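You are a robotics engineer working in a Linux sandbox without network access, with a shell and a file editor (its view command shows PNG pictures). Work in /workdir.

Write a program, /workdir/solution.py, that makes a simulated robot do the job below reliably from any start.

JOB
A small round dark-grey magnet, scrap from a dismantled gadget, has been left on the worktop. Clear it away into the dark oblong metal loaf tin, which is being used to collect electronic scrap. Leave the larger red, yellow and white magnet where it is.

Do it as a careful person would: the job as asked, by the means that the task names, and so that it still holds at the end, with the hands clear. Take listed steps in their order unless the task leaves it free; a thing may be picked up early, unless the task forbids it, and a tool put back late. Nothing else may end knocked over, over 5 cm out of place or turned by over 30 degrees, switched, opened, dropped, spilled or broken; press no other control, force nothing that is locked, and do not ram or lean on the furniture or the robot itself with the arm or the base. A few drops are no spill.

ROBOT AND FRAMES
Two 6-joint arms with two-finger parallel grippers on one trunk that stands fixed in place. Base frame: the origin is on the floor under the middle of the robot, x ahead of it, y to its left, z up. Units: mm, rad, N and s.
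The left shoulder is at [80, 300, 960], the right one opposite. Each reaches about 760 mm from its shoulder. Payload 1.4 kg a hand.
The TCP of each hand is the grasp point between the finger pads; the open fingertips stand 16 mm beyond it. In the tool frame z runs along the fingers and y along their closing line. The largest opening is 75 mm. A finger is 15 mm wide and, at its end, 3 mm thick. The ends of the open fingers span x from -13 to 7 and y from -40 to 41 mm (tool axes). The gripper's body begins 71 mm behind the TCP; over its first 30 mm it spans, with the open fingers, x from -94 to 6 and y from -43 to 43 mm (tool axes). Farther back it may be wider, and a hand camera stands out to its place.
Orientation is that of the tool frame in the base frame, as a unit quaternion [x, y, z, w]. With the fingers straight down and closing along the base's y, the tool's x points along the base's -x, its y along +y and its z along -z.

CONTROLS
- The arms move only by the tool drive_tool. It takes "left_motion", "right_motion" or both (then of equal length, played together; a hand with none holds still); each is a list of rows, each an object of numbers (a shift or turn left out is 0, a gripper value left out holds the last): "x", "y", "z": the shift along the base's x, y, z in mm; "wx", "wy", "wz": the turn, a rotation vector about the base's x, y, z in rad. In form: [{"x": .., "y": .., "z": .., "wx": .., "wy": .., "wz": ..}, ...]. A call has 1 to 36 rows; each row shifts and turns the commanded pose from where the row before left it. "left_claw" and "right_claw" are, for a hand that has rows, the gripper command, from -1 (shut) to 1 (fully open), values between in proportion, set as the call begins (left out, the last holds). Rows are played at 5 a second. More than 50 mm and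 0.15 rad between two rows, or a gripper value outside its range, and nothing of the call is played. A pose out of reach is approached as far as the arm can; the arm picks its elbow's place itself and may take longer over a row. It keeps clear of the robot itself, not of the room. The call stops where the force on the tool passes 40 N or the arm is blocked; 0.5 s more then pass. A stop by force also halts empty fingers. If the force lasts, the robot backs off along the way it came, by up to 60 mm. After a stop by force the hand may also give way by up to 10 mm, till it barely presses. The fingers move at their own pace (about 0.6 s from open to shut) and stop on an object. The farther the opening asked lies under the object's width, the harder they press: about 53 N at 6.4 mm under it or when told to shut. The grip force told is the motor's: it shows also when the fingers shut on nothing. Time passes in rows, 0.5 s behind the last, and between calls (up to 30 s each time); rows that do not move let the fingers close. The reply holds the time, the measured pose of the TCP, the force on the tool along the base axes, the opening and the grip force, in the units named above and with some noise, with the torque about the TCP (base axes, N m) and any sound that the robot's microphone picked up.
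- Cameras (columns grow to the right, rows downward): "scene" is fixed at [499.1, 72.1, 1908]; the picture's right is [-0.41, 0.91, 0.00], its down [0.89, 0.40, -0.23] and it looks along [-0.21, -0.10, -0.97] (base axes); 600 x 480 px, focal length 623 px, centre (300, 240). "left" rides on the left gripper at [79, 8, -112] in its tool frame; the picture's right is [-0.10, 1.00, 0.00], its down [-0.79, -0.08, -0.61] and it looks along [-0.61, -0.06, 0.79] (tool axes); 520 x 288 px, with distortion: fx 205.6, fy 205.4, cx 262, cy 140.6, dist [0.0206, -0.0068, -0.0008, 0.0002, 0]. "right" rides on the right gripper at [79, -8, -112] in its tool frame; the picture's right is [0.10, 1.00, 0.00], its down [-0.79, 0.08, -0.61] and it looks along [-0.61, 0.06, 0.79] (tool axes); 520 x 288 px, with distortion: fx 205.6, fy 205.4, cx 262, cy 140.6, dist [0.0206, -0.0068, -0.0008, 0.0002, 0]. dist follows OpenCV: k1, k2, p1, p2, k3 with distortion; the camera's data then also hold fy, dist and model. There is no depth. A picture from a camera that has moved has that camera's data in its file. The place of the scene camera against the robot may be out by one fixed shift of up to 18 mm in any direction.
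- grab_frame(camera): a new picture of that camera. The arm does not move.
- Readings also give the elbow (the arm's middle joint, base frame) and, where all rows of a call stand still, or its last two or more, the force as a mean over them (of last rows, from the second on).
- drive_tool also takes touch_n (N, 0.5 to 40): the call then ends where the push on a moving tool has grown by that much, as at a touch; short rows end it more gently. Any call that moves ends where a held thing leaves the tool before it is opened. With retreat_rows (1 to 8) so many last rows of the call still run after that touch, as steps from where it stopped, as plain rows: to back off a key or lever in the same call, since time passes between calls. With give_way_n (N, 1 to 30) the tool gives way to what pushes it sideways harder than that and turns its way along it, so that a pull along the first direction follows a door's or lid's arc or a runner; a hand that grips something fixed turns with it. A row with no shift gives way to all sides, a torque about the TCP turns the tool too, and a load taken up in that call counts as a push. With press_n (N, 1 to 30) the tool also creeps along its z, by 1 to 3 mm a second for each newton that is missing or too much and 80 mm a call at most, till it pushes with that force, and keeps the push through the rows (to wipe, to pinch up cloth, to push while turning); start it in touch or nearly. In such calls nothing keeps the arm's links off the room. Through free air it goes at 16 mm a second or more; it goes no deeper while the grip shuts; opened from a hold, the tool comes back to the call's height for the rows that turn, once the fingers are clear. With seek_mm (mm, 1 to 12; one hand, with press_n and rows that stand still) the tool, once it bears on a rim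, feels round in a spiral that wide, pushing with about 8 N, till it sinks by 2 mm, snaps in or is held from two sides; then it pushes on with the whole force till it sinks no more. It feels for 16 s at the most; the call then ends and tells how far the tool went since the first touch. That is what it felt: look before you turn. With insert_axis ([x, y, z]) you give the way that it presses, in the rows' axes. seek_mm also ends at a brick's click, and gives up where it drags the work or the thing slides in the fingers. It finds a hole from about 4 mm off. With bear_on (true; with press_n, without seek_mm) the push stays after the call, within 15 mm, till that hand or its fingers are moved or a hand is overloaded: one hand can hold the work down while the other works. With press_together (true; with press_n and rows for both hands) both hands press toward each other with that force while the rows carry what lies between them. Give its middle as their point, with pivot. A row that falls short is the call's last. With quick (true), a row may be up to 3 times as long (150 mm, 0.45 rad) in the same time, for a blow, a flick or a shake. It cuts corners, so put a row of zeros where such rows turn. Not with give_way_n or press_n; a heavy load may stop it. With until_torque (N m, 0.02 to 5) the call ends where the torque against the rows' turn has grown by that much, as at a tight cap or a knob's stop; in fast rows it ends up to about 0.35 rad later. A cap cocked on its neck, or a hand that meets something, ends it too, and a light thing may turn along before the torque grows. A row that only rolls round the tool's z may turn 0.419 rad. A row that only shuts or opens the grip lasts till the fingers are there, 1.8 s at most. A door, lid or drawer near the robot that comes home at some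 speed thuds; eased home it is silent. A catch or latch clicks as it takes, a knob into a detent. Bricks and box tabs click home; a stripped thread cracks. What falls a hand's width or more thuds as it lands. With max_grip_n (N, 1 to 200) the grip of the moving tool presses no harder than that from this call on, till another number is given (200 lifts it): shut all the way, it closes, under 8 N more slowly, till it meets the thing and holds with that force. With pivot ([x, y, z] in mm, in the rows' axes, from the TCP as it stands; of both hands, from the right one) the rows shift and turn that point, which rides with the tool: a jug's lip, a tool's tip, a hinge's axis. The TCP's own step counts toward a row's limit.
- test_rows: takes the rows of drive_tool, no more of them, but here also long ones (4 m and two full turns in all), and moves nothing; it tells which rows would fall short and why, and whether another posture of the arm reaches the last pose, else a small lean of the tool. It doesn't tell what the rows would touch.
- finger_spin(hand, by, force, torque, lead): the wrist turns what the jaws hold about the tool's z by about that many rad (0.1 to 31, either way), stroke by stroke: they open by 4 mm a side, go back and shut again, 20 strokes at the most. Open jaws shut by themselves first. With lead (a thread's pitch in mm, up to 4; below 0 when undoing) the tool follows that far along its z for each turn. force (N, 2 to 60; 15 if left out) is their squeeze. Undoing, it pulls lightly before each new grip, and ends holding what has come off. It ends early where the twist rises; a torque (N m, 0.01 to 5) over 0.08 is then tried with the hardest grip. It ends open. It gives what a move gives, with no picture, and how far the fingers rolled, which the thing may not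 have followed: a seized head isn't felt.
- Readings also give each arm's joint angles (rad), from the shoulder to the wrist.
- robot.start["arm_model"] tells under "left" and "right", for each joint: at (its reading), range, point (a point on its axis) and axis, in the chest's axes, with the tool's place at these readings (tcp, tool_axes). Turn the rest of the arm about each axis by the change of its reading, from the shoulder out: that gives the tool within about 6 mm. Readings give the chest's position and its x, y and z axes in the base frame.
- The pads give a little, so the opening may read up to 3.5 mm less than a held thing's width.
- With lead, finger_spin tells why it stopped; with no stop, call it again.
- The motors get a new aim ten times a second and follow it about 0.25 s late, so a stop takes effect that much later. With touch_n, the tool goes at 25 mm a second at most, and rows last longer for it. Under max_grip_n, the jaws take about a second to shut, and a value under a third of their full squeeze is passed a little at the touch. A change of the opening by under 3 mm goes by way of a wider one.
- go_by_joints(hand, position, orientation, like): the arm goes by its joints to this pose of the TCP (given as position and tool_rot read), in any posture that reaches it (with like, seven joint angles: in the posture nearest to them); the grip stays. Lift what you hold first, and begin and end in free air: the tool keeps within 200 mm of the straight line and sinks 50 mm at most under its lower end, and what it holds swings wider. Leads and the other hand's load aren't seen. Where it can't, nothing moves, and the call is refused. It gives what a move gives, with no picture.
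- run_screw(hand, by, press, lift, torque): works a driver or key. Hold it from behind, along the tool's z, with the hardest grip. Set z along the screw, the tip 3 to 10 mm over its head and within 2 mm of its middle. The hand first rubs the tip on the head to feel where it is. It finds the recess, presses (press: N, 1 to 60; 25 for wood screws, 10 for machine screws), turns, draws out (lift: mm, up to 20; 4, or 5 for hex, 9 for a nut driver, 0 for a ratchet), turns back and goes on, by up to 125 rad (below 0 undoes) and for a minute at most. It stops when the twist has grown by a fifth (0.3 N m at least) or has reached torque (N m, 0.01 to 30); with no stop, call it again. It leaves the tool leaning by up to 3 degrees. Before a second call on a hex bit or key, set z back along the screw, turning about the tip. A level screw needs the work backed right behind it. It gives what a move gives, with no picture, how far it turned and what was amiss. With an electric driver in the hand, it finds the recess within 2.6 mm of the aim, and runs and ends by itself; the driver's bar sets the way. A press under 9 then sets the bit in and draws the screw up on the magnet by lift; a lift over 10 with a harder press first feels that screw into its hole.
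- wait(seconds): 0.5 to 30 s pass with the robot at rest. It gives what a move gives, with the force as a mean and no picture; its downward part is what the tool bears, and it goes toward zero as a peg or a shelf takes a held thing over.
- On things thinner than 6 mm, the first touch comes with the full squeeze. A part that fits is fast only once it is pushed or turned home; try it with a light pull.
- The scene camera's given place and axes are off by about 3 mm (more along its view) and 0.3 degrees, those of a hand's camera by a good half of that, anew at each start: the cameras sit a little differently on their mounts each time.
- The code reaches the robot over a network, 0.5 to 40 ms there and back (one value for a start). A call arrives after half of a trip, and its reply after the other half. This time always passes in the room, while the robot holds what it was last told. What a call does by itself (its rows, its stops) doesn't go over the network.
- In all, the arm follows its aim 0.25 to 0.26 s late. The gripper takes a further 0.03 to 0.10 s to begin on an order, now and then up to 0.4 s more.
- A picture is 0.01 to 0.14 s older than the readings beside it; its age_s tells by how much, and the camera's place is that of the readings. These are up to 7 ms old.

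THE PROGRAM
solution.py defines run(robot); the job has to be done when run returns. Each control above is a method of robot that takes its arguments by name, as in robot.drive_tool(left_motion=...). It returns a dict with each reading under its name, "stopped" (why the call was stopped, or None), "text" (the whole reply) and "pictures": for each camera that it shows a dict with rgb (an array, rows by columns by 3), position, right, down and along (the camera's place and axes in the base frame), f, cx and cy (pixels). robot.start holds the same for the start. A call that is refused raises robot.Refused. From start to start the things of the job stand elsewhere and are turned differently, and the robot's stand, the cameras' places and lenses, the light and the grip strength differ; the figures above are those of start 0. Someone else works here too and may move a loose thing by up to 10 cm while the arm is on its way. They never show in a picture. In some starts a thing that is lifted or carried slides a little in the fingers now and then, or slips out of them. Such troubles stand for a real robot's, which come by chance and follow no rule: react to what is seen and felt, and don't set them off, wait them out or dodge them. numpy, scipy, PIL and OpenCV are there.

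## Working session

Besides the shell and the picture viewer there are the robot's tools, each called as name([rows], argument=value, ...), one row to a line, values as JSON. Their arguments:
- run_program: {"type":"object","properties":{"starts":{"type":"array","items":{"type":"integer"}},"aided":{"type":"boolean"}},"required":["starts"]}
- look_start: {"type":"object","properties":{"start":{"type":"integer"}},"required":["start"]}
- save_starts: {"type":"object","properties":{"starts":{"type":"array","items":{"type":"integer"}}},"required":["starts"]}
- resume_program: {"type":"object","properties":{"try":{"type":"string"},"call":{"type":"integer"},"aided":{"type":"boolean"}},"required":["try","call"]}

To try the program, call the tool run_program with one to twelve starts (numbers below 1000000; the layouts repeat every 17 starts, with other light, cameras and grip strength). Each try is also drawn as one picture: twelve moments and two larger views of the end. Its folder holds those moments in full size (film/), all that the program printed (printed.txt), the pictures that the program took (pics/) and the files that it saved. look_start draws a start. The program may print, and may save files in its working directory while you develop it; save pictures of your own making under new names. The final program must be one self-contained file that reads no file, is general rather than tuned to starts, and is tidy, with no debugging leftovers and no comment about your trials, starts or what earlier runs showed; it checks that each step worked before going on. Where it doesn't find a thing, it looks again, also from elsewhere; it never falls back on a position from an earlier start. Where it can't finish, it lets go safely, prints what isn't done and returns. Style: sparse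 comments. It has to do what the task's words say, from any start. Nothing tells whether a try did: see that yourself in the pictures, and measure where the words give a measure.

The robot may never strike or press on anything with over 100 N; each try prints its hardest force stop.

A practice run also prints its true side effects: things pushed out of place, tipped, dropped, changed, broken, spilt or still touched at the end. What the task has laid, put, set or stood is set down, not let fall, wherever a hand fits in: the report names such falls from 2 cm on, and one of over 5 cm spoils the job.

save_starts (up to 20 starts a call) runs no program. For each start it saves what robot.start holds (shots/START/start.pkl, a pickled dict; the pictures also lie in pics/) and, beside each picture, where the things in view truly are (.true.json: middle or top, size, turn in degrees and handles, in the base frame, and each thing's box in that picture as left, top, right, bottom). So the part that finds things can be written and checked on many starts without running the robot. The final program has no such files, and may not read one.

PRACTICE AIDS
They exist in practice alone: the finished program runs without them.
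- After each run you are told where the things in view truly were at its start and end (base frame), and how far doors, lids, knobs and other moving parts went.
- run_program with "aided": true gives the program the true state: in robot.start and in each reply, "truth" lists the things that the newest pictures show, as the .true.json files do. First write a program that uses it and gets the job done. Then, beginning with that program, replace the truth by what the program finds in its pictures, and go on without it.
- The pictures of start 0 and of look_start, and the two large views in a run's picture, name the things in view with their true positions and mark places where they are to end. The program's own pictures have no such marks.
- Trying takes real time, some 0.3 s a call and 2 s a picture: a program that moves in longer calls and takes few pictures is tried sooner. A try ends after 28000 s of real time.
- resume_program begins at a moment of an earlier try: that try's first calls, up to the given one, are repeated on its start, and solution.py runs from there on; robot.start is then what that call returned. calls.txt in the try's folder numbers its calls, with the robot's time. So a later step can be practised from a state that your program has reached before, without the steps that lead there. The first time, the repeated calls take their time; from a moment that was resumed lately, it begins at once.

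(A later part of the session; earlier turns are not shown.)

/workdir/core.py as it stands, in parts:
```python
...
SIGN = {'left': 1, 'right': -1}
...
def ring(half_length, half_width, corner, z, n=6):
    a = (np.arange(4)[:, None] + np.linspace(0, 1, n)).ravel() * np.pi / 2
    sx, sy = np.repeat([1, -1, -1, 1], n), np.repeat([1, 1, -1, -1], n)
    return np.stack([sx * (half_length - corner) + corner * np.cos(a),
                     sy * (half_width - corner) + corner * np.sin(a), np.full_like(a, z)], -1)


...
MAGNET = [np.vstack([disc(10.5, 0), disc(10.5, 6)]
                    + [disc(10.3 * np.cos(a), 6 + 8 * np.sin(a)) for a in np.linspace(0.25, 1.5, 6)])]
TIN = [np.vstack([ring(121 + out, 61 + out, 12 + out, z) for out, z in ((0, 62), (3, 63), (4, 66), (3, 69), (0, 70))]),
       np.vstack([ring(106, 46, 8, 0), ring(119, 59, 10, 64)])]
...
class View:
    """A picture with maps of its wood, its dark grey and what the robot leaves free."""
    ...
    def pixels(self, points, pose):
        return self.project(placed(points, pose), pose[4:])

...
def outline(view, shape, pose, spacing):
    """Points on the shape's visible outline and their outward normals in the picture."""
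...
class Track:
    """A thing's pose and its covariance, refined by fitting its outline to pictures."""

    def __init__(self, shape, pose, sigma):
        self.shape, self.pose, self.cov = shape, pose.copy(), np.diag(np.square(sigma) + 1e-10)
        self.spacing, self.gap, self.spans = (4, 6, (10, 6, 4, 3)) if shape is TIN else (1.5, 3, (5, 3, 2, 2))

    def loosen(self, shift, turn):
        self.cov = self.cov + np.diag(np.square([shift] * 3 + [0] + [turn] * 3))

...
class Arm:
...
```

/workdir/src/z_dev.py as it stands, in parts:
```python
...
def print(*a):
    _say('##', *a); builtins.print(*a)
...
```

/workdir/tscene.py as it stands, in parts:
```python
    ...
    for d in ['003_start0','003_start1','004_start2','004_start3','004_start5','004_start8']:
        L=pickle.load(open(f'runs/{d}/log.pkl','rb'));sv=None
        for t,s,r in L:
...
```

```bash
cd /workdir && cat > tlib.py <<'EOF'
import pickle,glob,json
import core
from core import *
np.set_printoptions(precision=1,suppress=True,linewidth=200)
def pics(d,cam=None):
    L=pickle.load(open(d+'/log.pkl','rb'));out=[]
    for n,(k,c,r,x) in enumerate(L):
        if k=='pic' and (cam is None or (c=='scene')==(cam=='scene')):
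            arms=[Arm(SimpleNamespace(start=x),s) for s in SIGN]
            for a in arms: a.holding=9<a.width<25
            car=next((a for a in arms if a.side==c),None)
            out.append(SimpleNamespace(n=n+1,cam=c,pic=r['pictures'][c],arms=arms,car=car,fits=x.get('fits',[]),view=lambda p=r['pictures'][c],a=arms,c=car:View(p,a,c),
               parked=all(abs(a.p[1])>400 and a.p[2]>1030 for a in arms)))
    return out
def draw(P):
    v=P.view();im=P.pic['rgb'][...,::-1].copy();im[v.free<.5]=im[v.free<.5]*0.7
    for kind,ok,pose in P.fits:
        pts,n=outline(v,TIN if kind=='tin' else MAGNET,pose,4)
        for uv in v.pixels(pts,pose): cv2.circle(im,tuple(np.round(uv).astype(int).tolist()),1,(0,255,0) if ok else (0,0,255),-1)
    cv2.putText(im,str(P.n),(5,20),0,0.6,(255,255,255),2)
    return im
def sheet(ims,cols,name='m0.png'):
    ims=list(ims)
    while len(ims)%cols: ims.append(ims[0]*0)
    cv2.imwrite(name,np.vstack([np.hstack(ims[i:i+cols]) for i in range(0,len(ims),cols)]))
EOF
python3 -c "
from tlib import *
a=[p for p in pics('runs/006_start3','scene') if p.parked][1:2]+[p for p in pics('runs/006_start16','scene') if p.parked][1:2]
P=pics('runs/006_start15','scene');print([p.n for p in P])
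sheet([draw(p) for p in a+P[5:13]][:10],3)
"; cut -c1-150 runs/006_start15/out.txt | sed -n '55,125p' | grep -v plan
```

```text
[7, 10, 13, 16, 19, 35, 48, 51, 53, 56, 59, 62, 65, 82, 84, 86, 89, 92, 95, 108]
NOTE rest [ 3.7  2.5 -2.3]
  44 57.60 r d [0. 0. 0.] err [ 1.8 -1.1  0. ] p [478.9 -49.8 939.5] F [2.2 1.  5.4] w 32.00 
  45 59.10 r d [ 0.  0. 28.] err [ -5.3  -4.6 -14.5] p [473.6 -54.4 953. ] F [-3.3 -2.3 -1.1] w 32.00 
  46 61.00 r d [-20.  -11.6  77. ] err [-0.5 -0.2 -9. ] p [ 453.1  -66.2 1021. ] F [ 1.   0.6 -1.2] w 32.00 
  47 64.50 r d [-183.1 -363.8   39. ] err [-3.   1.4  9.8] p [ 267.  -428.6 1069.8] F [-1.8  2.2 -2.6] w 32.00 
   fit tin True 0.86 [512.8 172.4 910. ] [71.1 -0.  -0.  -0. ] sd [0.4 0.7 0.  0.3 0.  0.  0. ]
   fit mag True 1.00 [484.  -61.5 910. ] [-0.1 -0.   0.  -0. ] sd [0.4 0.4 0.  2.8 0.  0.  0. ]
  49 70.00 l d [0. 0. 0.] err [ 0.6 -0.6 -0.2] p [ 270.7  429.2 1059.6] F [-1.9 -0.7 -1.7] w 44.30 
  50 73.70 l d [ 136.5 -425.3  -24.6] err [-1.6  2.6  3.8] p [ 405.6    6.5 1038.8] F [-4.2  4.5 -3.3] w 44.30 
   changed 13240.00
## Setback: something on the worktop has been moved.
  52 77.60 l d [-135.6  423.5   21.2] err [ 3.1 -1.7 -4.5] p [ 273.1  428.3 1055.5] F [-3.5 -2.9 -4.8] w 44.30 
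   fit tin True 0.86 [496.9  84.4 910. ] [71.8  0.  -0.  -0. ] sd [0.4 0.6 0.  0.2 0.  0.  0. ]
   fit mag True 1.00 [484.  -61.5 910. ] [-0. -0.  0. -0.] sd [0.4 0.4 0.  2.8 0.  0.  0. ]
  54 82.30 r d [0. 0. 0.] err [0.  0.  0.1] p [ 267.5 -428.1 1070.2] F [-0.8 -0.4 -0.2] w 44.20 
  55 85.80 r d [185.2 313.9 -20.3] err [ 1.1 -3.6  1.4] p [ 453.8 -117.8 1051.3] F [-6.1 -2.5 -4.2] w 44.20 
   fit mag True 0.85 [486.7 -49.3 921.8] [-0.  -1.3  2.3  0.1] sd [6.9 6.6 5.3 0.  2.7 2.7 3.2]
  58 87.60 r d [  7.6  49.  -20.6] err [-2.4  1.5  0.7] p [ 459.   -67.3 1031.4] F [-5.3 -1.8 -2.6] w 44.20 
   changed 136.00
   fit mag True 1.00 [482.3 -44.2 923.4] [-0.  -0.1  2.7  2.5] sd [4.4 3.3 2.6 0.  1.8 2.5 2. ]
  61 89.30 r d [  7.7   9.  -36.1] err [ 3.1  1.4 -3.9] p [469.8 -56.9 991.4] F [4.6 2.  3. ] w 44.20 
   fit mag True 1.00 [481.5 -45.4 922.6] [-0.  -0.6  3.   2.4] sd [2.3 2.1 1.5 0.  1.8 2.1 2.1]
  64 90.80 r d [  2.6   1.  -21.9] err [-0.4 -0.3 -7.1] p [472.  -56.2 962.4] F [5.5 3.1 0.8] w 44.20 
   fit mag True 0.84 [481.9 -46.6 921.5] [-0.  -1.5  2.9  2.4] sd [1.1 1.6 1.1 0.  1.5 1.6 2.1]
  67 92.20 r d [ 4.8  1.3 -9. ] err [-0.6  0.6  9.5] p [476.2 -54.3 962.9] F [2.  0.  1.5] w 44.20 
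   fit mag True 0.98 [481.6 -46.6 920.9] [-0.  -1.5  3.   2.4] sd [1.  1.3 0.9 0.  1.5 1.4 2.1]
  69 94.40 r d [  2.7   0.9 -20.1] err [0.3 1.1 4. ] p [479.2 -52.3 946.8] F [-0.2  0.4  2. ] w 44.20 
  70 95.50 r d [ 0.  0. -4.] err [ 0.2 -0.6  0.4] p [479.4 -52.9 943.2] F [ 0.7 -0.4  1.8] w 44.20 
  71 96.60 r d [ 0.  0. -4.] err [-0.2 -0.1  0.2] p [479.2 -53.  939.4] F [2.2 0.4 2.9] w 44.20 
  72 97.80 r d [ 0.  0. -4.] err [ 0.1 -0.4  1.9] p [479.3 -53.4 937.3] F [4.  1.6 4.7] w 44.20 
  73 98.90 r d [ 0.  0. -4.] err [ 0.  -0.2  4. ] p [479.3 -53.6 937.3] F [3.8 1.9 6.9] w 44.20 
  74 100.00 r d [ 0.  0. -4.] err [ 0.  -0.2  3.6] p [479.3 -53.8 936.9] F [ 3.7 -0.6  7.9] w 44.30 
   fit mag True 0.93 [482.2 -46.4 918.2] [-0.  -1.5  3.1  2.4] sd [0.5 1.3 0.8 0.  1.4 1.4 2.1]
NOTE miss 1.57 -0.92 -1.86 [29.8  1.3]
  76 102.40 r d [0. 0. 0.] err [-2.   0.8 -0.4] p [477.3 -53.  936.5] F [-4.8 -2.   4.2] w 19.90 
  77 103.30 r d [0. 0. 0.] err [0. 0. 0.] p [477.3 -53.  936.5] F [-4.1 -2.3  4. ] w 19.90 
  78 104.80 r d [ 0.  0. 28.] err [  1.4   0.9 -11.5] p [478.7 -52.1 953. ] F [-1.  -0.7 -0.5] w 19.90 
  79 106.80 r d [-20.2 -11.1  77. ] err [  0.4  -1.1 -14.4] p [ 458.9  -64.3 1015.6] F [ 0.1 -0.3 -2.8] w 19.90 
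  80 107.90 r d [-3.8 -2.1 14.4] err [0.2 1.  3.9] p [ 455.3  -65.4 1033.9] F [-2.8 -0.3 -3.6] w 19.90 
  81 112.30 r d [-19.1  96.    9.3] err [14.6 12.5  8.8] p [ 450.8   43.1 1052. ] F [ 2.6  1.9 -0.8] w 19.90 
   changed 1016.00
## Setback: something on the worktop has been moved.
  83 116.40 r d [   7.2 -473.1    8. ] err [-14.9 -17.9  -0.4] p [ 443.1 -447.9 1059.6] F [-5.2  3.1 -4. ] w 19.90 
   fit tin True 0.87 [492.7  88.4 910. ] [68.9  0.  -0.  -0. ] sd [0.4 0.6 0.  0.3 0.  0.  0. ]
  85 125.00 r d [ -6.9 489.1 -16.4] err [-3.2  4.5 -3.6] p [ 433.    45.7 1039.6] F [-6.3 -6.8 -5.4] w 19.90 
   fit tin True 0.73 [492.7 110.2 923.1] [68.9 -5.4  2.6  1.3] sd [1.  1.1 1.2 0.  0.3 0.4 0.4]
  88 126.60 r d [16.1 -4.9 -4. ] err [ 1.3 -0.1 -7.2] p [ 450.4   40.7 1028.4] F [4.9 5.1 2.8] w 19.90 
   fit tin True 0.79 [493.6 108.6 925.1] [68.9 -5.   3.   1.3] sd [0.8 0.8 1.  0.  0.3 0.4 0.4]
  91 128.30 r d [ 13.6   9.9 -20.7] err [-1.5 -0.  13.5] p [ 462.5   50.6 1021.2] F [1.1 2.2 2.2] w 19.90 
   fit tin True 0.78 [493.4 108.3 924.4] [68.9 -5.   3.   1.3] sd [0.6 0.8 0.7 0.  0.3 0.4 0.3]
  94 130.20 r d [ 11.5   8.1 -36.2] err [ 0.2  0.7 -0.8] p [474.2  59.4 984.2] F [-2.  -1.5  1.3] w 19.90 
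   fit tin True 0.62 [493.6 109.4 924.1] [68.9 -4.9  3.1  1.3] sd [0.4 0.6 0.4 0.  0.2 0.3 0.4]
  97 132.40 r d [  8.3   7.2 -17.6] err [-0.9 -1.7 -2.5] p [481.6  64.9 964.1] F [-5.2 -4.7 -2.5] w 19.90 
  98 133.90 r d [  7.5   7.2 -11.5] err [2.1 1.  2.4] p [491.2  73.1 955. ] F [-6.3 -5.7 -3.2] w 19.90 
  99 135.00 r d [ 0.  0. -4.] err [ 0.5 -0.6  1.8] p [491.7  72.5 952.8] F [1.1 0.9 1.4] w 19.90 
  100 136.70 r d [ 0.  0. -4.] err [ 1.   1.2 -1.9] p [492.7  73.7 946.9] F [-3.6 -2.8 -0.6] w 19.60 
  101 137.80 r d [ 0.  0. -4.] err [0.5 0.4 4.2] p [493.2  74.1 947.1] F [4.6 5.  3.3] w 19.60 
  102 138.90 r d [ 0.  0. -4.] err [0.2 0.6 3.8] p [493.4  74.7 946.9] F [3.7 5.  6.1] w 19.60 
NOTE rest [ 0.6 -0.4  2.3]
  103 140.10 r d [0. 0. 0.] err [1.8 2.7 1.3] p [495.2  77.4 948.2] F [-1.7 -0.9  2.6] w 32.10 
  104 141.60 r d [ 0.  0. 28.] err [-3.4 -5.5 -8.7] p [491.8  71.9 967.5] F [-6.9 -6.  -2.7] w 32.50 
```

View /workdir/m0.png

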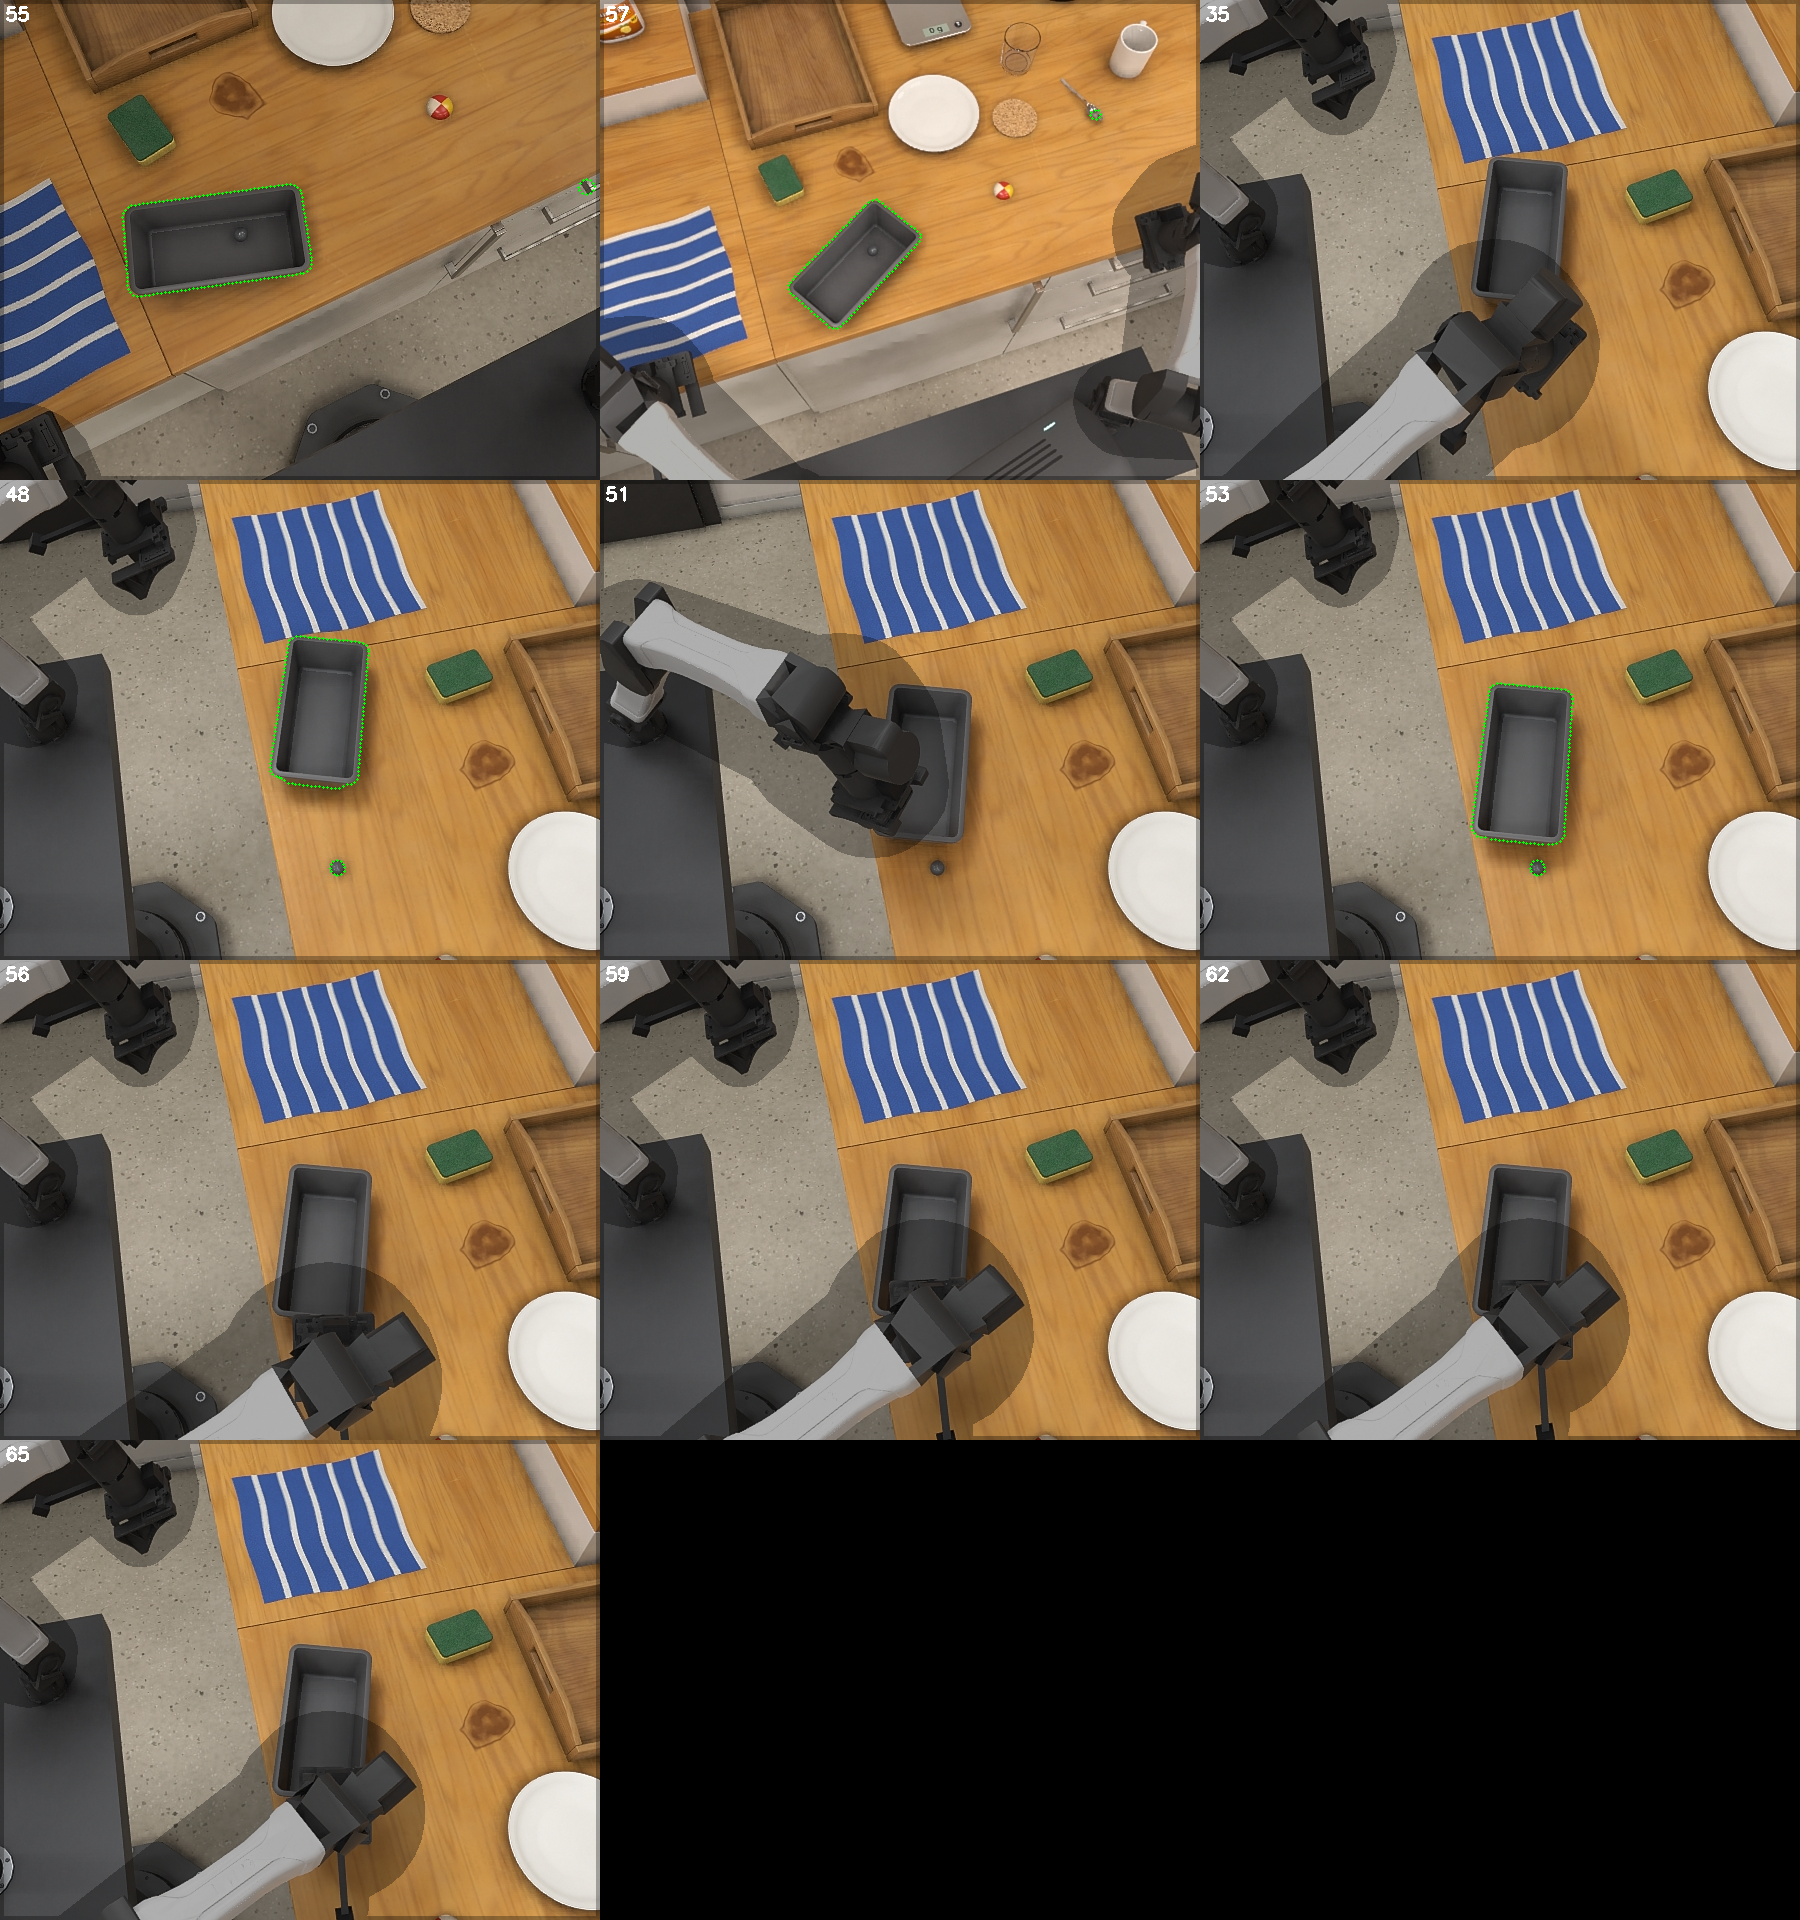

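run_program(starts=[0,15,6], aided=true)

```text
start 0: the program ran to its end; ended at 120 s after 101 calls; force stops 0; side effects: none; picture: runs/007_start0/film.png
truly, at the start (base frame, mm): fridge magnet middle [388.0, -70.0, 916.0], turned 9.0 degrees; loaf tin middle [389.0, 141.0, 945.0], turned 90.0 degrees; dish cloth middle [499.0, 509.0, 911.0]; fridge magnet middle [500.0, -230.0, 916.0], turned -180.0 degrees; sponge middle [660.0, 210.0, 926.0]; left top drawer middle [522.0, -585.0, 761.0], slid to 0.0 (shut 0.0, open 420.0)
truly, at the end (base frame, mm): fridge magnet middle [402.0, 99.0, 920.0], turned 18.0 degrees; loaf tin middle [389.0, 141.0, 945.0], turned 90.0 degrees; dish cloth middle [499.0, 509.0, 911.0]; fridge magnet middle [500.0, -230.0, 916.0], turned -180.0 degrees; left top drawer middle [522.0, -585.0, 761.0], slid to 0.0 (shut 0.0, open 420.0); coaster middle [660.0, -320.0, 913.0], turned -180.0 degrees
truly, parts that move: left top drawer slides from 0 (shut) to 420 (open) mm: 0 at the start, 0 to 0 on the way, 0 at the end
Setback: the tin is not where it was.
Setback: the tin is not where it was.
Setback: the magnet slipped out of the fingers.
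Setback: the tin is not where it was.
Done: the small magnet lies in the tin.

start 15: the program ran to its end; ended at 111 s after 95 calls; force stops 0; side effects: none; picture: runs/007_start15/film.png
truly, at the start (base frame, mm): fridge magnet middle [619.0, -101.0, 916.0], turned -132.0 degrees; loaf tin middle [515.0, 177.0, 945.0], turned -109.0 degrees; fridge magnet middle [600.0, -230.0, 916.0], turned -180.0 degrees; dish cloth middle [599.0, 509.0, 911.0]; left top drawer middle [622.0, -585.0, 761.0], slid to 0.0 (shut 0.0, open 420.0)
truly, at the end (base frame, mm): fridge magnet middle [516.0, 137.0, 920.0], turned -94.0 degrees; loaf tin middle [515.0, 177.0, 945.0], turned -109.0 degrees; dish cloth middle [599.0, 509.0, 911.0]; fridge magnet middle [600.0, -230.0, 916.0], turned -180.0 degrees
truly, parts that move: left top drawer slides from 0 (shut) to 420 (open) mm: 0 at the start, 0 to 0 on the way, 0 at the end
Done: the small magnet lies in the tin.

start 6: the program ran to its end; ended at 83 s after 67 calls; force stops 0; side effects: none; picture: runs/007_start6/film.png
truly, at the start (base frame, mm): fridge magnet middle [473.0, -171.0, 916.0], turned -31.0 degrees; loaf tin middle [514.0, -32.0, 945.0], turned 18.0 degrees; fridge magnet middle [550.0, -230.0, 916.0], turned -180.0 degrees; dish cloth middle [549.0, 509.0, 911.0]; sponge middle [710.0, 210.0, 926.0]
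truly, at the end (base frame, mm): fridge magnet middle [473.0, 41.0, 920.0], turned 59.0 degrees; loaf tin middle [509.0, 39.0, 945.0], turned 21.0 degrees; dish cloth middle [549.0, 509.0, 911.0]; fridge magnet middle [550.0, -230.0, 916.0], turned -180.0 degrees
Setback: something on the worktop has been moved.
Done: the small magnet lies in the tin.
```

```bash
cd /workdir && grep -v "plan" runs/007_start0/out.txt | cut -c1-230 | sed -n '28,200p' | grep -vE "d \[ 0.  0. -4" ; python3 -c "
from tlib import *
ims=[draw(p) for d in ('007_start0','006_start0','006_start10') for p in pics('runs/'+d,'hand') if p.car.holding]
sheet(ims,4)"
```

```text
   TRUTH ('frid', [383.0, -72.0, 928.0], 9.0, 2)
  27 29.80 r d [-21.  -15.1  86.2] err [ 2.2  0.9 -4.6] p [ 359.9  -83.6 1025.4] F [ 1.1  1.4 -2. ] w 19.50 
   TRUTH ('frid', [364.0, -85.0, 1007.0], 8.0, 2)
  28 31.70 r d [-21.  137.9  11.5] err [-1.4 -1.3  8.9] p [ 337.5   53.  1045.8] F [-3.5 -5.9 -3.5] w 19.20 
   TRUTH ('frid', [346.0, 49.0, 1026.0], -23.0, 2)
   fit tin True 0.51 [388.7 146.5 912.4] [89.6 -4.1 -2.7 -0.9] sd [1.5 1.  1.7 0.  0.5 0.4 0.4]
  31 33.70 r d [ 21.7  10.5 -20.4] err [-0.8  1.1  0. ] p [ 358.4   64.6 1025.4] F [ -8.  -10.1  -6.9] w 19.20 
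   TRUTH ('frid', [365.0, 62.0, 1005.0], -24.0, 1)
   fit tin False 0.49 [388.7 146.5 912.4] [89.6 -4.1 -2.7 -0.9] sd [2.1 1.8 2.3 0.  0.8 0.7 0.8]
## Setback: the tin is not where it was.
  34 38.30 r d [  -4.4 -494.6   34.6] err [-1.3  2.4 -2.8] p [ 352.7 -427.6 1057.2] F [-3.1  1.7 -2.7] w 17.90 
   TRUTH ('frid', [350.0, -425.0, 1035.0], -30.0, 10)
   fit tin True 0.96 [383.2 138.7 910. ] [89.6  0.  -0.  -0. ] sd [0.4 0.5 0.  0.3 0.  0.  0. ]
  36 45.50 r d [-18.7 475.8 -22.2] err [-1.1 -4.   1.3] p [ 332.9   44.2 1036.3] F [-2.4 -5.7 -3.4] w 17.90 
   TRUTH ('frid', [342.0, 38.0, 1014.0], -25.0, 4)
   fit tin True 0.57 [389.3 146.3 911.1] [89.6 -4.3 -3.  -0.9] sd [1.7 0.9 1.9 0.  0.5 0.5 0.5]
  39 47.20 r d [ 26.9  19.1 -12.2] err [1.8 0.8 1.5] p [ 361.6   64.1 1025.6] F [-0.7 -1.  -0.8] w 17.90 
   TRUTH ('frid', [368.0, 61.0, 1002.0], -24.0, 1)
   fit tin False 0.50 [389.3 146.3 911.1] [89.6 -4.3 -3.  -0.9] sd [2.6 2.1 2.7 0.  1.  1.  1. ]
## Setback: the tin is not where it was.
  42 51.70 r d [  -7.6 -494.1   34.4] err [ 1.4 -0.6 -2.9] p [ 355.4 -430.6 1057.1] F [-3.1  2.3 -2.2] w 17.90 
   TRUTH ('frid', [353.0, -428.0, 1035.0], -29.0, 10)
   fit tin True 0.96 [383.2 138.7 910. ] [89.6  0.  -0.  -0. ] sd [0.4 0.5 0.  0.3 0.  0.  0. ]
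  44 56.20 r d [-21.4 478.9 -22.1] err [  13.9 -299.3   11.2] p [ 347.9 -251.  1046.2] F [3.8 0.8 2.9] w 0.50 stopped in row 8 (right hand): the held thing left the tool; the commanded pose is now the measured one heard: thud
   TRUTH ('frid', [366.0, -305.0, 916.0], 16.0, 0)
  wait 74.90 0.50
## Setback: the magnet slipped out of the fingers.
  46 58.80 r d [0. 0. 0.] err [ 0.  -0.6  0. ] p [ 347.9 -251.6 1046.2] F [2.7 0.1 2.1] w 32.50 
  47 61.00 r d [ -77.9 -178.4   13.8] err [-1.   1.3  0.8] p [ 269.  -428.7 1060.8] F [-1.6  2.9 -4.2] w 32.50 
   fit tin True 0.97 [383.2 138.8 910. ] [89.7  0.  -0.  -0. ] sd [0.4 0.6 0.  0.3 0.  0.  0. ]
   fit mag True 1.00 [ 360.1 -301.4  910. ] [-0.  0. -0. -0.] sd [0.5 0.5 0.  2.8 0.  0.  0. ]
  49 64.60 r d [0. 0. 0.] err [0.2 0.5 0.1] p [ 269.2 -428.2 1060.9] F [-1.6  1.5 -3. ] w 44.50 
  50 66.40 r d [ 22.4 127.2 -25.9] err [ 2.2 -0.8 -0.2] p [ 293.8 -301.8 1034.8] F [ 0.6 -0.1  1.8] w 44.50 
   fit mag True 1.00 [ 368.  -296.6  913. ] [-0.  -0.9  1.7 -0.3] sd [5.9 6.8 5.1 0.  2.8 2.7 3.2]
  53 67.90 r d [ 40.5   5.3 -12.9] err [-4.  -1.9 -2.6] p [ 330.3 -298.4 1019.3] F [-3.6 -1.  -2.7] w 44.50 
   fit mag True 1.00 [ 369.  -298.1  913.6] [-0.  -1.1  1.3 -1. ] sd [3.6 4.6 2.9 0.  2.6 2.1 2.4]
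  56 69.40 r d [ 16.1   0.4 -33.8] err [ 3.2 -0.5  7.4] p [ 349.6 -298.5  992.9] F [0.7 1.1 2.1] w 44.50 
   fit mag True 1.00 [ 368.7 -304.   912.8] [ 0.  -3.3  1.6 -2.1] sd [2.2 2.6 1.5 0.  2.1 1.5 2.2]
  59 71.00 r d [  4.   -5.5 -33.1] err [0.1 1.7 0.7] p [ 353.7 -302.3  960.5] F [0.1 1.3 1.7] w 44.50 
   fit mag True 1.00 [ 369.4 -304.3  912. ] [ 0.  -3.3  1.3 -2. ] sd [1.5 1.3 1.1 0.  1.8 1.5 2.2]
  62 72.60 r d [  5.1  -2.  -16.5] err [ 0.7  0.4 -0.6] p [ 359.5 -303.9  943.4] F [0.3 1.2 1.8] w 44.50 
   fit mag True 1.00 [ 369.9 -304.1  911.3] [ 0.  -3.1  1.4 -2.1] sd [1.1 0.7 0.8 0.  1.5 1.3 2.1]
  64 74.00 r d [  2.8  -0.2 -10.1] err [-0.8  0.1 -0.5] p [ 361.5 -304.   932.8] F [-1.1  0.9  1.5] w 44.50 
   fit mag True 1.00 [ 370.  -304.3  910.6] [-0.  -3.2  1.3 -2.1] sd [1.1 0.5 0.8 0.  1.4 1.3 2.2]
NOTE miss 2.35 0.06 -3.16 [27.5 -0.1]
  69 79.90 r d [0. 0. 0.] err [ 2.5 -0.9 -0.2] p [ 364.  -305.6  930.5] F [-0.9 -0.1  9.7] w 20.10 
   TRUTH ('frid', [367.0, -306.0, 916.0], 16.0, 1)
  70 80.80 r d [0. 0. 0.] err [0. 0. 0.] p [ 364.  -305.6  930.5] F [-1.3 -0.5  9.5] w 20.10 
  71 82.30 r d [ 0.  0. 28.] err [ -3.8  -0.4 -17.4] p [ 360.2 -306.   941.1] F [-1.5  0.9 -2.6] w 20.10 
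   TRUTH ('frid', [363.0, -306.0, 926.0], 16.0, 1)
  72 84.40 r d [-26.7   0.1  88.9] err [ 0.7  1.  -1.6] p [ 334.2 -304.9 1028.4] F [ 0.1  0.6 -1.9] w 20.10 
   TRUTH ('frid', [337.0, -306.0, 1013.0], 16.0, 2)
  73 87.60 r d [  9.7 350.2   7.2] err [-1.  -1.7  6.4] p [ 342.9   43.6 1042. ] F [-0.8 -2.9 -2.1] w 20.10 
   TRUTH ('frid', [353.0, 39.0, 1027.0], 20.0, 3)
   fit tin False 0.47 [393.1 135.8 910.6] [89.7 -3.2  1.3 -2.1] sd [13.  13.   9.   0.   3.4  3.4  3.4]
## Setback: the tin is not where it was.
  76 91.90 r d [  11.1 -473.6   18. ] err [-0.3  2.  -1.7] p [ 353.7 -428.  1058.3] F [-2.6  2.1 -3.7] w 20.10 
   TRUTH ('frid', [354.0, -426.0, 1044.0], 13.0, 11)
   fit tin True 0.96 [383.2 138.7 910. ] [89.6  0.  -0.  -0. ] sd [0.4 0.6 0.  0.3 0.  0.  0. ]
  78 98.10 r d [-19.7 476.2 -23.3] err [1.3 0.6 0.7] p [ 335.3   48.8 1035.7] F [-4.6 -7.7 -5.5] w 20.10 
   TRUTH ('frid', [345.0, 44.0, 1022.0], 18.0, 4)
   fit tin True 0.53 [388.6 145.9 911.2] [89.6 -4.2 -2.8 -0.8] sd [1.7 1.  1.9 0.  0.5 0.4 0.5]
  81 99.50 r d [ 23.8  14.1 -11.5] err [-0.2  0.5  0.9] p [ 358.9   63.4 1025.1] F [-2.8 -3.1 -2.4] w 20.10 
   TRUTH ('frid', [366.0, 61.0, 1010.0], 18.0, 1)
   fit tin True 0.50 [390.4 144.8 912.7] [89.6 -4.1 -2.8 -0.5] sd [1.2 0.7 1.2 0.  0.4 0.4 0.4]
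  84 101.20 r d [ 13.5  12.2 -29.4] err [-0.5 -0.2  4.4] p [ 371.9   75.4 1000.1] F [-1.7 -0.3  1.6] w 20.10 
   TRUTH ('frid', [379.0, 73.0, 984.0], 18.0, 1)
   fit tin False 0.44 [390.4 144.8 912.7] [89.6 -4.1 -2.8 -0.5] sd [1.6 1.3 1.6 0.  0.5 0.6 0.5]
  87 102.70 r d [  8.9  10.4 -26.4] err [0.5 0.7 0.9] p [381.3  86.5 974.6] F [2.6 4.6 3.7] w 20.10 
   TRUTH ('frid', [388.0, 83.0, 958.0], 18.0, 1)
   fit tin False 0.37 [390.4 144.8 912.7] [89.6 -4.1 -2.8 -0.5] sd [1.8 1.6 1.9 0.  0.6 0.6 0.6]
  90 104.60 r d [  6.4   7.5 -18.9] err [-1.2 -2.3 -3.3] p [386.5  91.7 952.4] F [-4.2 -4.7 -2.5] w 20.10 
   TRUTH ('frid', [393.0, 89.0, 936.0], 18.0, 2)
  91 106.10 r d [  6.6   8.9 -10.7] err [1.9 0.7 0.8] p [395.  101.3 942.5] F [-4.7 -6.1 -2.9] w 20.10 
   TRUTH ('frid', [401.0, 98.0, 926.0], 18.0, 2)
   TRUTH ('frid', [402.0, 99.0, 923.0], 18.0, 2)
   TRUTH ('frid', [402.0, 99.0, 920.0], 18.0, 2)
   TRUTH ('frid', [402.0, 99.0, 920.0], 18.0, 1)
NOTE rest [-0.5 -2.1  2.5]
  96 111.70 r d [0. 0. 0.] err [0.8 3.3 0.3] p [396.5 105.5 936.5] F [3.6 5.9 6.5] w 31.80 
   TRUTH ('frid', [402.0, 99.0, 920.0], 18.0, 0)
  97 113.20 r d [ 0.  0. 28.] err [-1.9 -2.8 -9.7] p [394.6 102.7 954.8] F [-5.3 -6.3 -3.7] w 31.80 
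  98 115.20 r d [-28.7 -34.8  75.2] err [  2.2   0.2 -12.7] p [ 368.1   68.1 1017.3] F [-4.6 -6.6 -4.7] w 31.80 
  99 116.10 r d [-4.9 -5.9 12.7] err [-0.2  0.3 -1. ] p [ 363.    62.5 1029. ] F [-0.2  0.  -3.1] w 31.80 
  100 120.20 r d [ -93.  -492.5   31. ] err [-5.1 -2.6  7.2] p [ 264.9 -432.6 1067.2] F [-1.4  2.2 -3.1] w 31.80 
   fit tin True 0.98 [383.3 138.4 910. ] [89.6  0.  -0.  -0. ] sd [0.4 0.5 0.  0.3 0.  0.  0. ]
   round 0.0646
## Done: the small magnet lies in the tin.
```

View /workdir/m0.png

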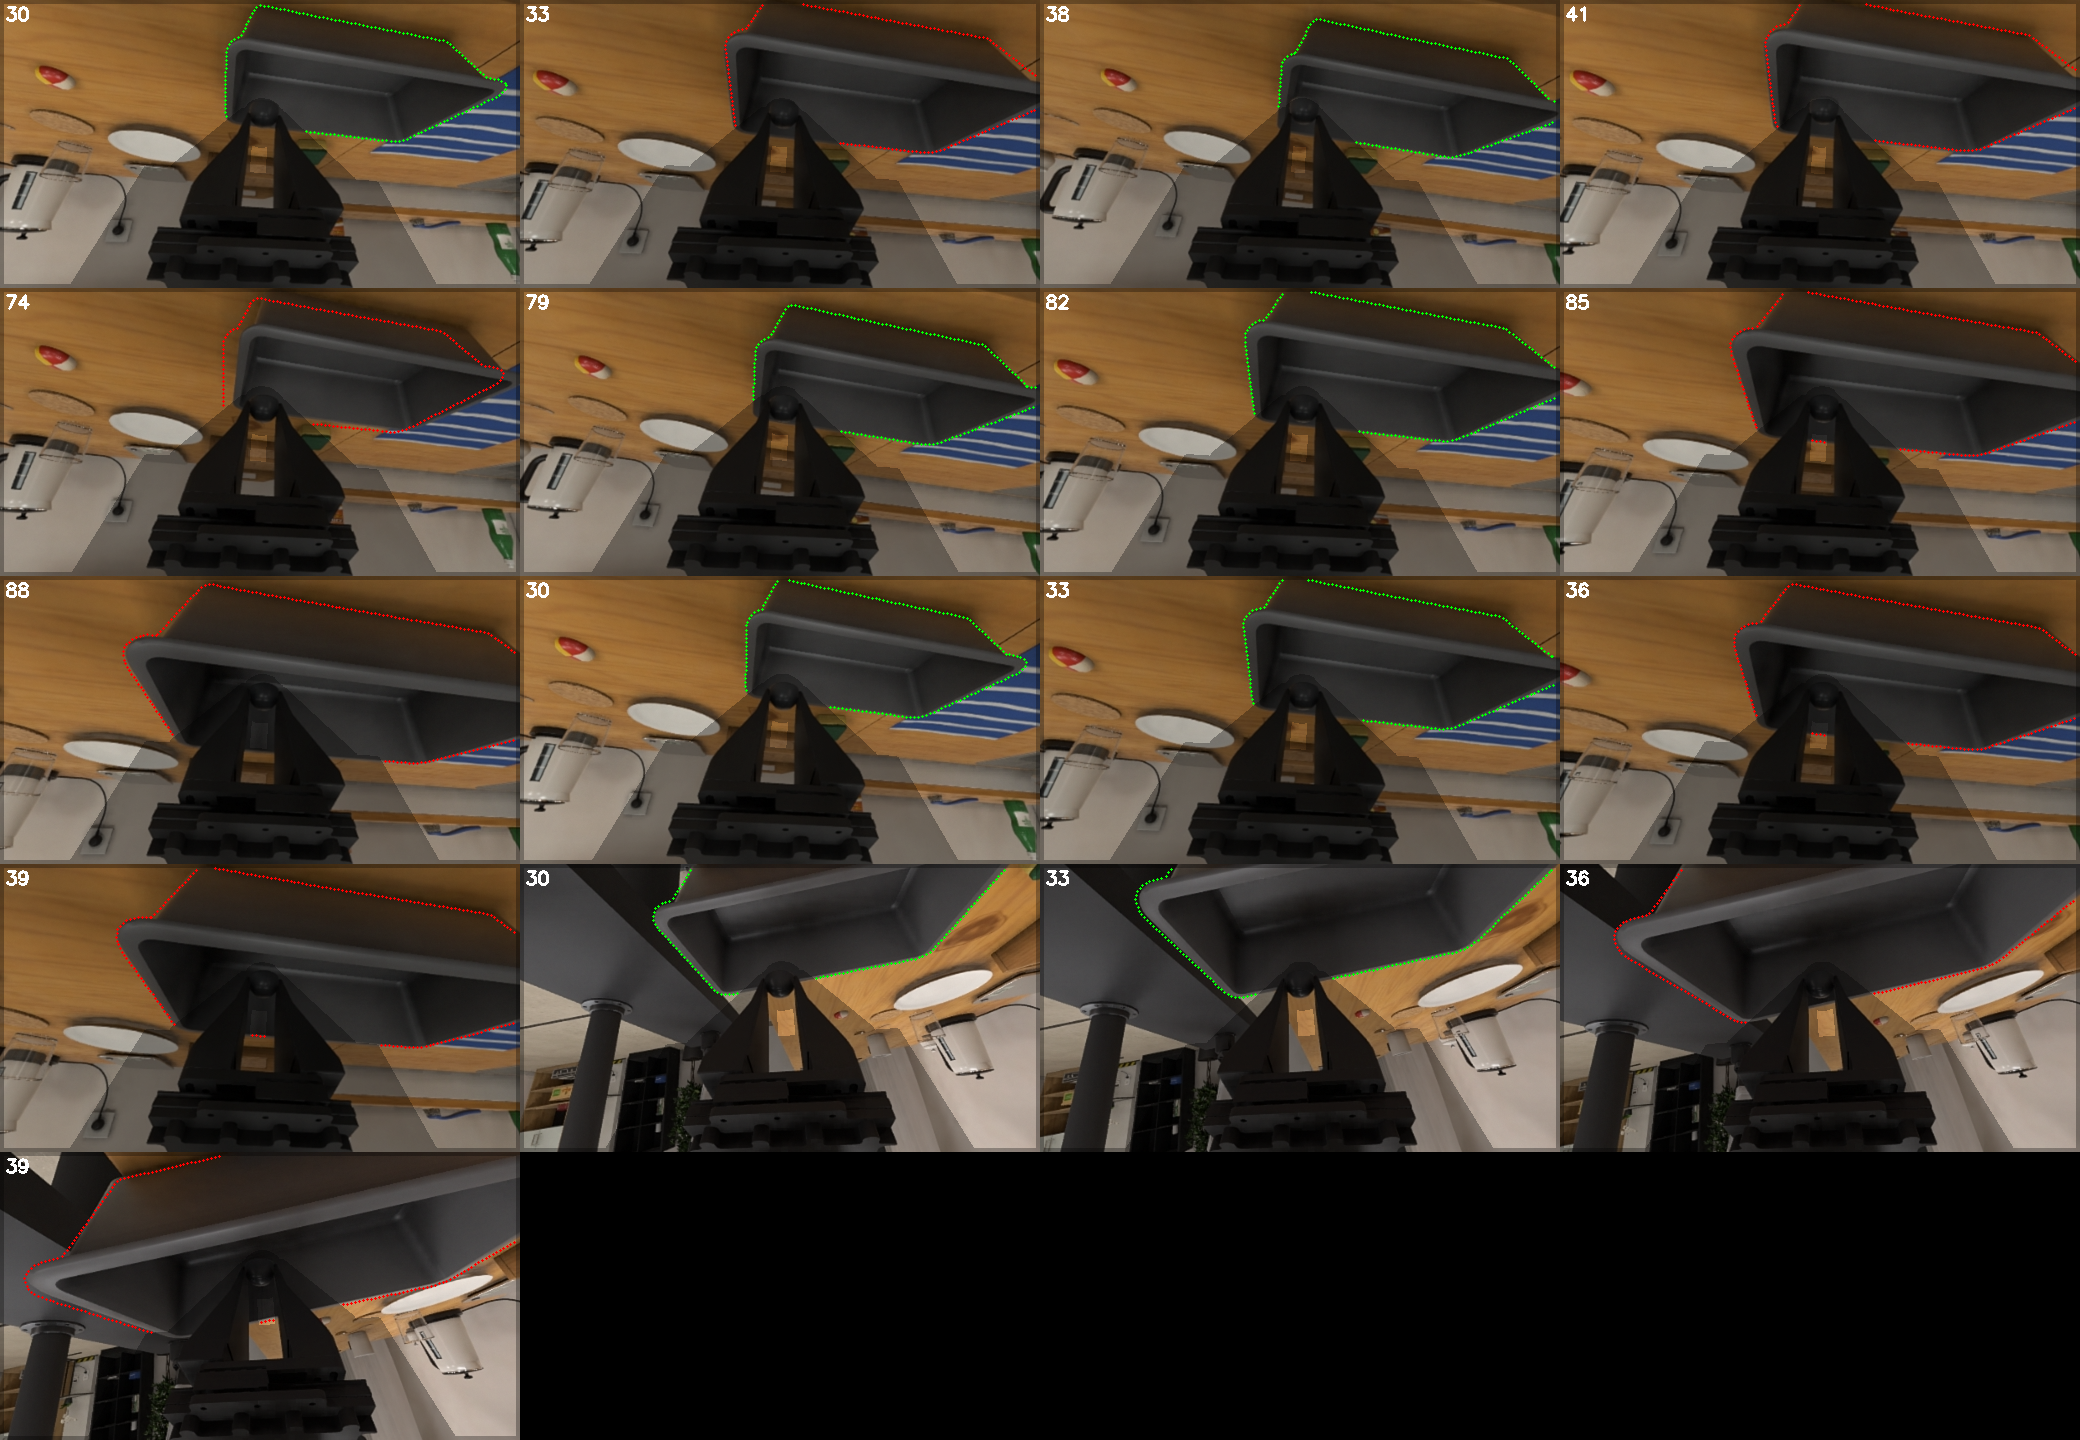

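```bash
cd /workdir && python3 -c "
from tlib import *
ims=[]
for d in ('006_start0','006_start10','006_start9','006_start2','006_start16','006_start5'):
    P=[p for p in pics('runs/'+d,'hand') if p.car.holding][1]
    im=P.pic['rgb'][:150,:,::-1].astype(np.float32);im=(255*(im/255)**0.6).astype(np.uint8)
    im=cv2.resize(im,None,fx=2,fy=2,interpolation=cv2.INTER_CUBIC);v=P.view();pose=P.fits[0][2]
    for sh,c in((TIN,(0,255,0)),([ring(116,57,8,67)],(0,0,255))):
        pts,n=outline(v,sh,pose,8)
        for uv in v.pixels(pts,pose): cv2.circle(im,tuple(np.round(uv*2+0.5).astype(int).tolist()),1,c,-1)
    ims.append(im)
sheet(ims,2)"
```

```text
(no output)
```

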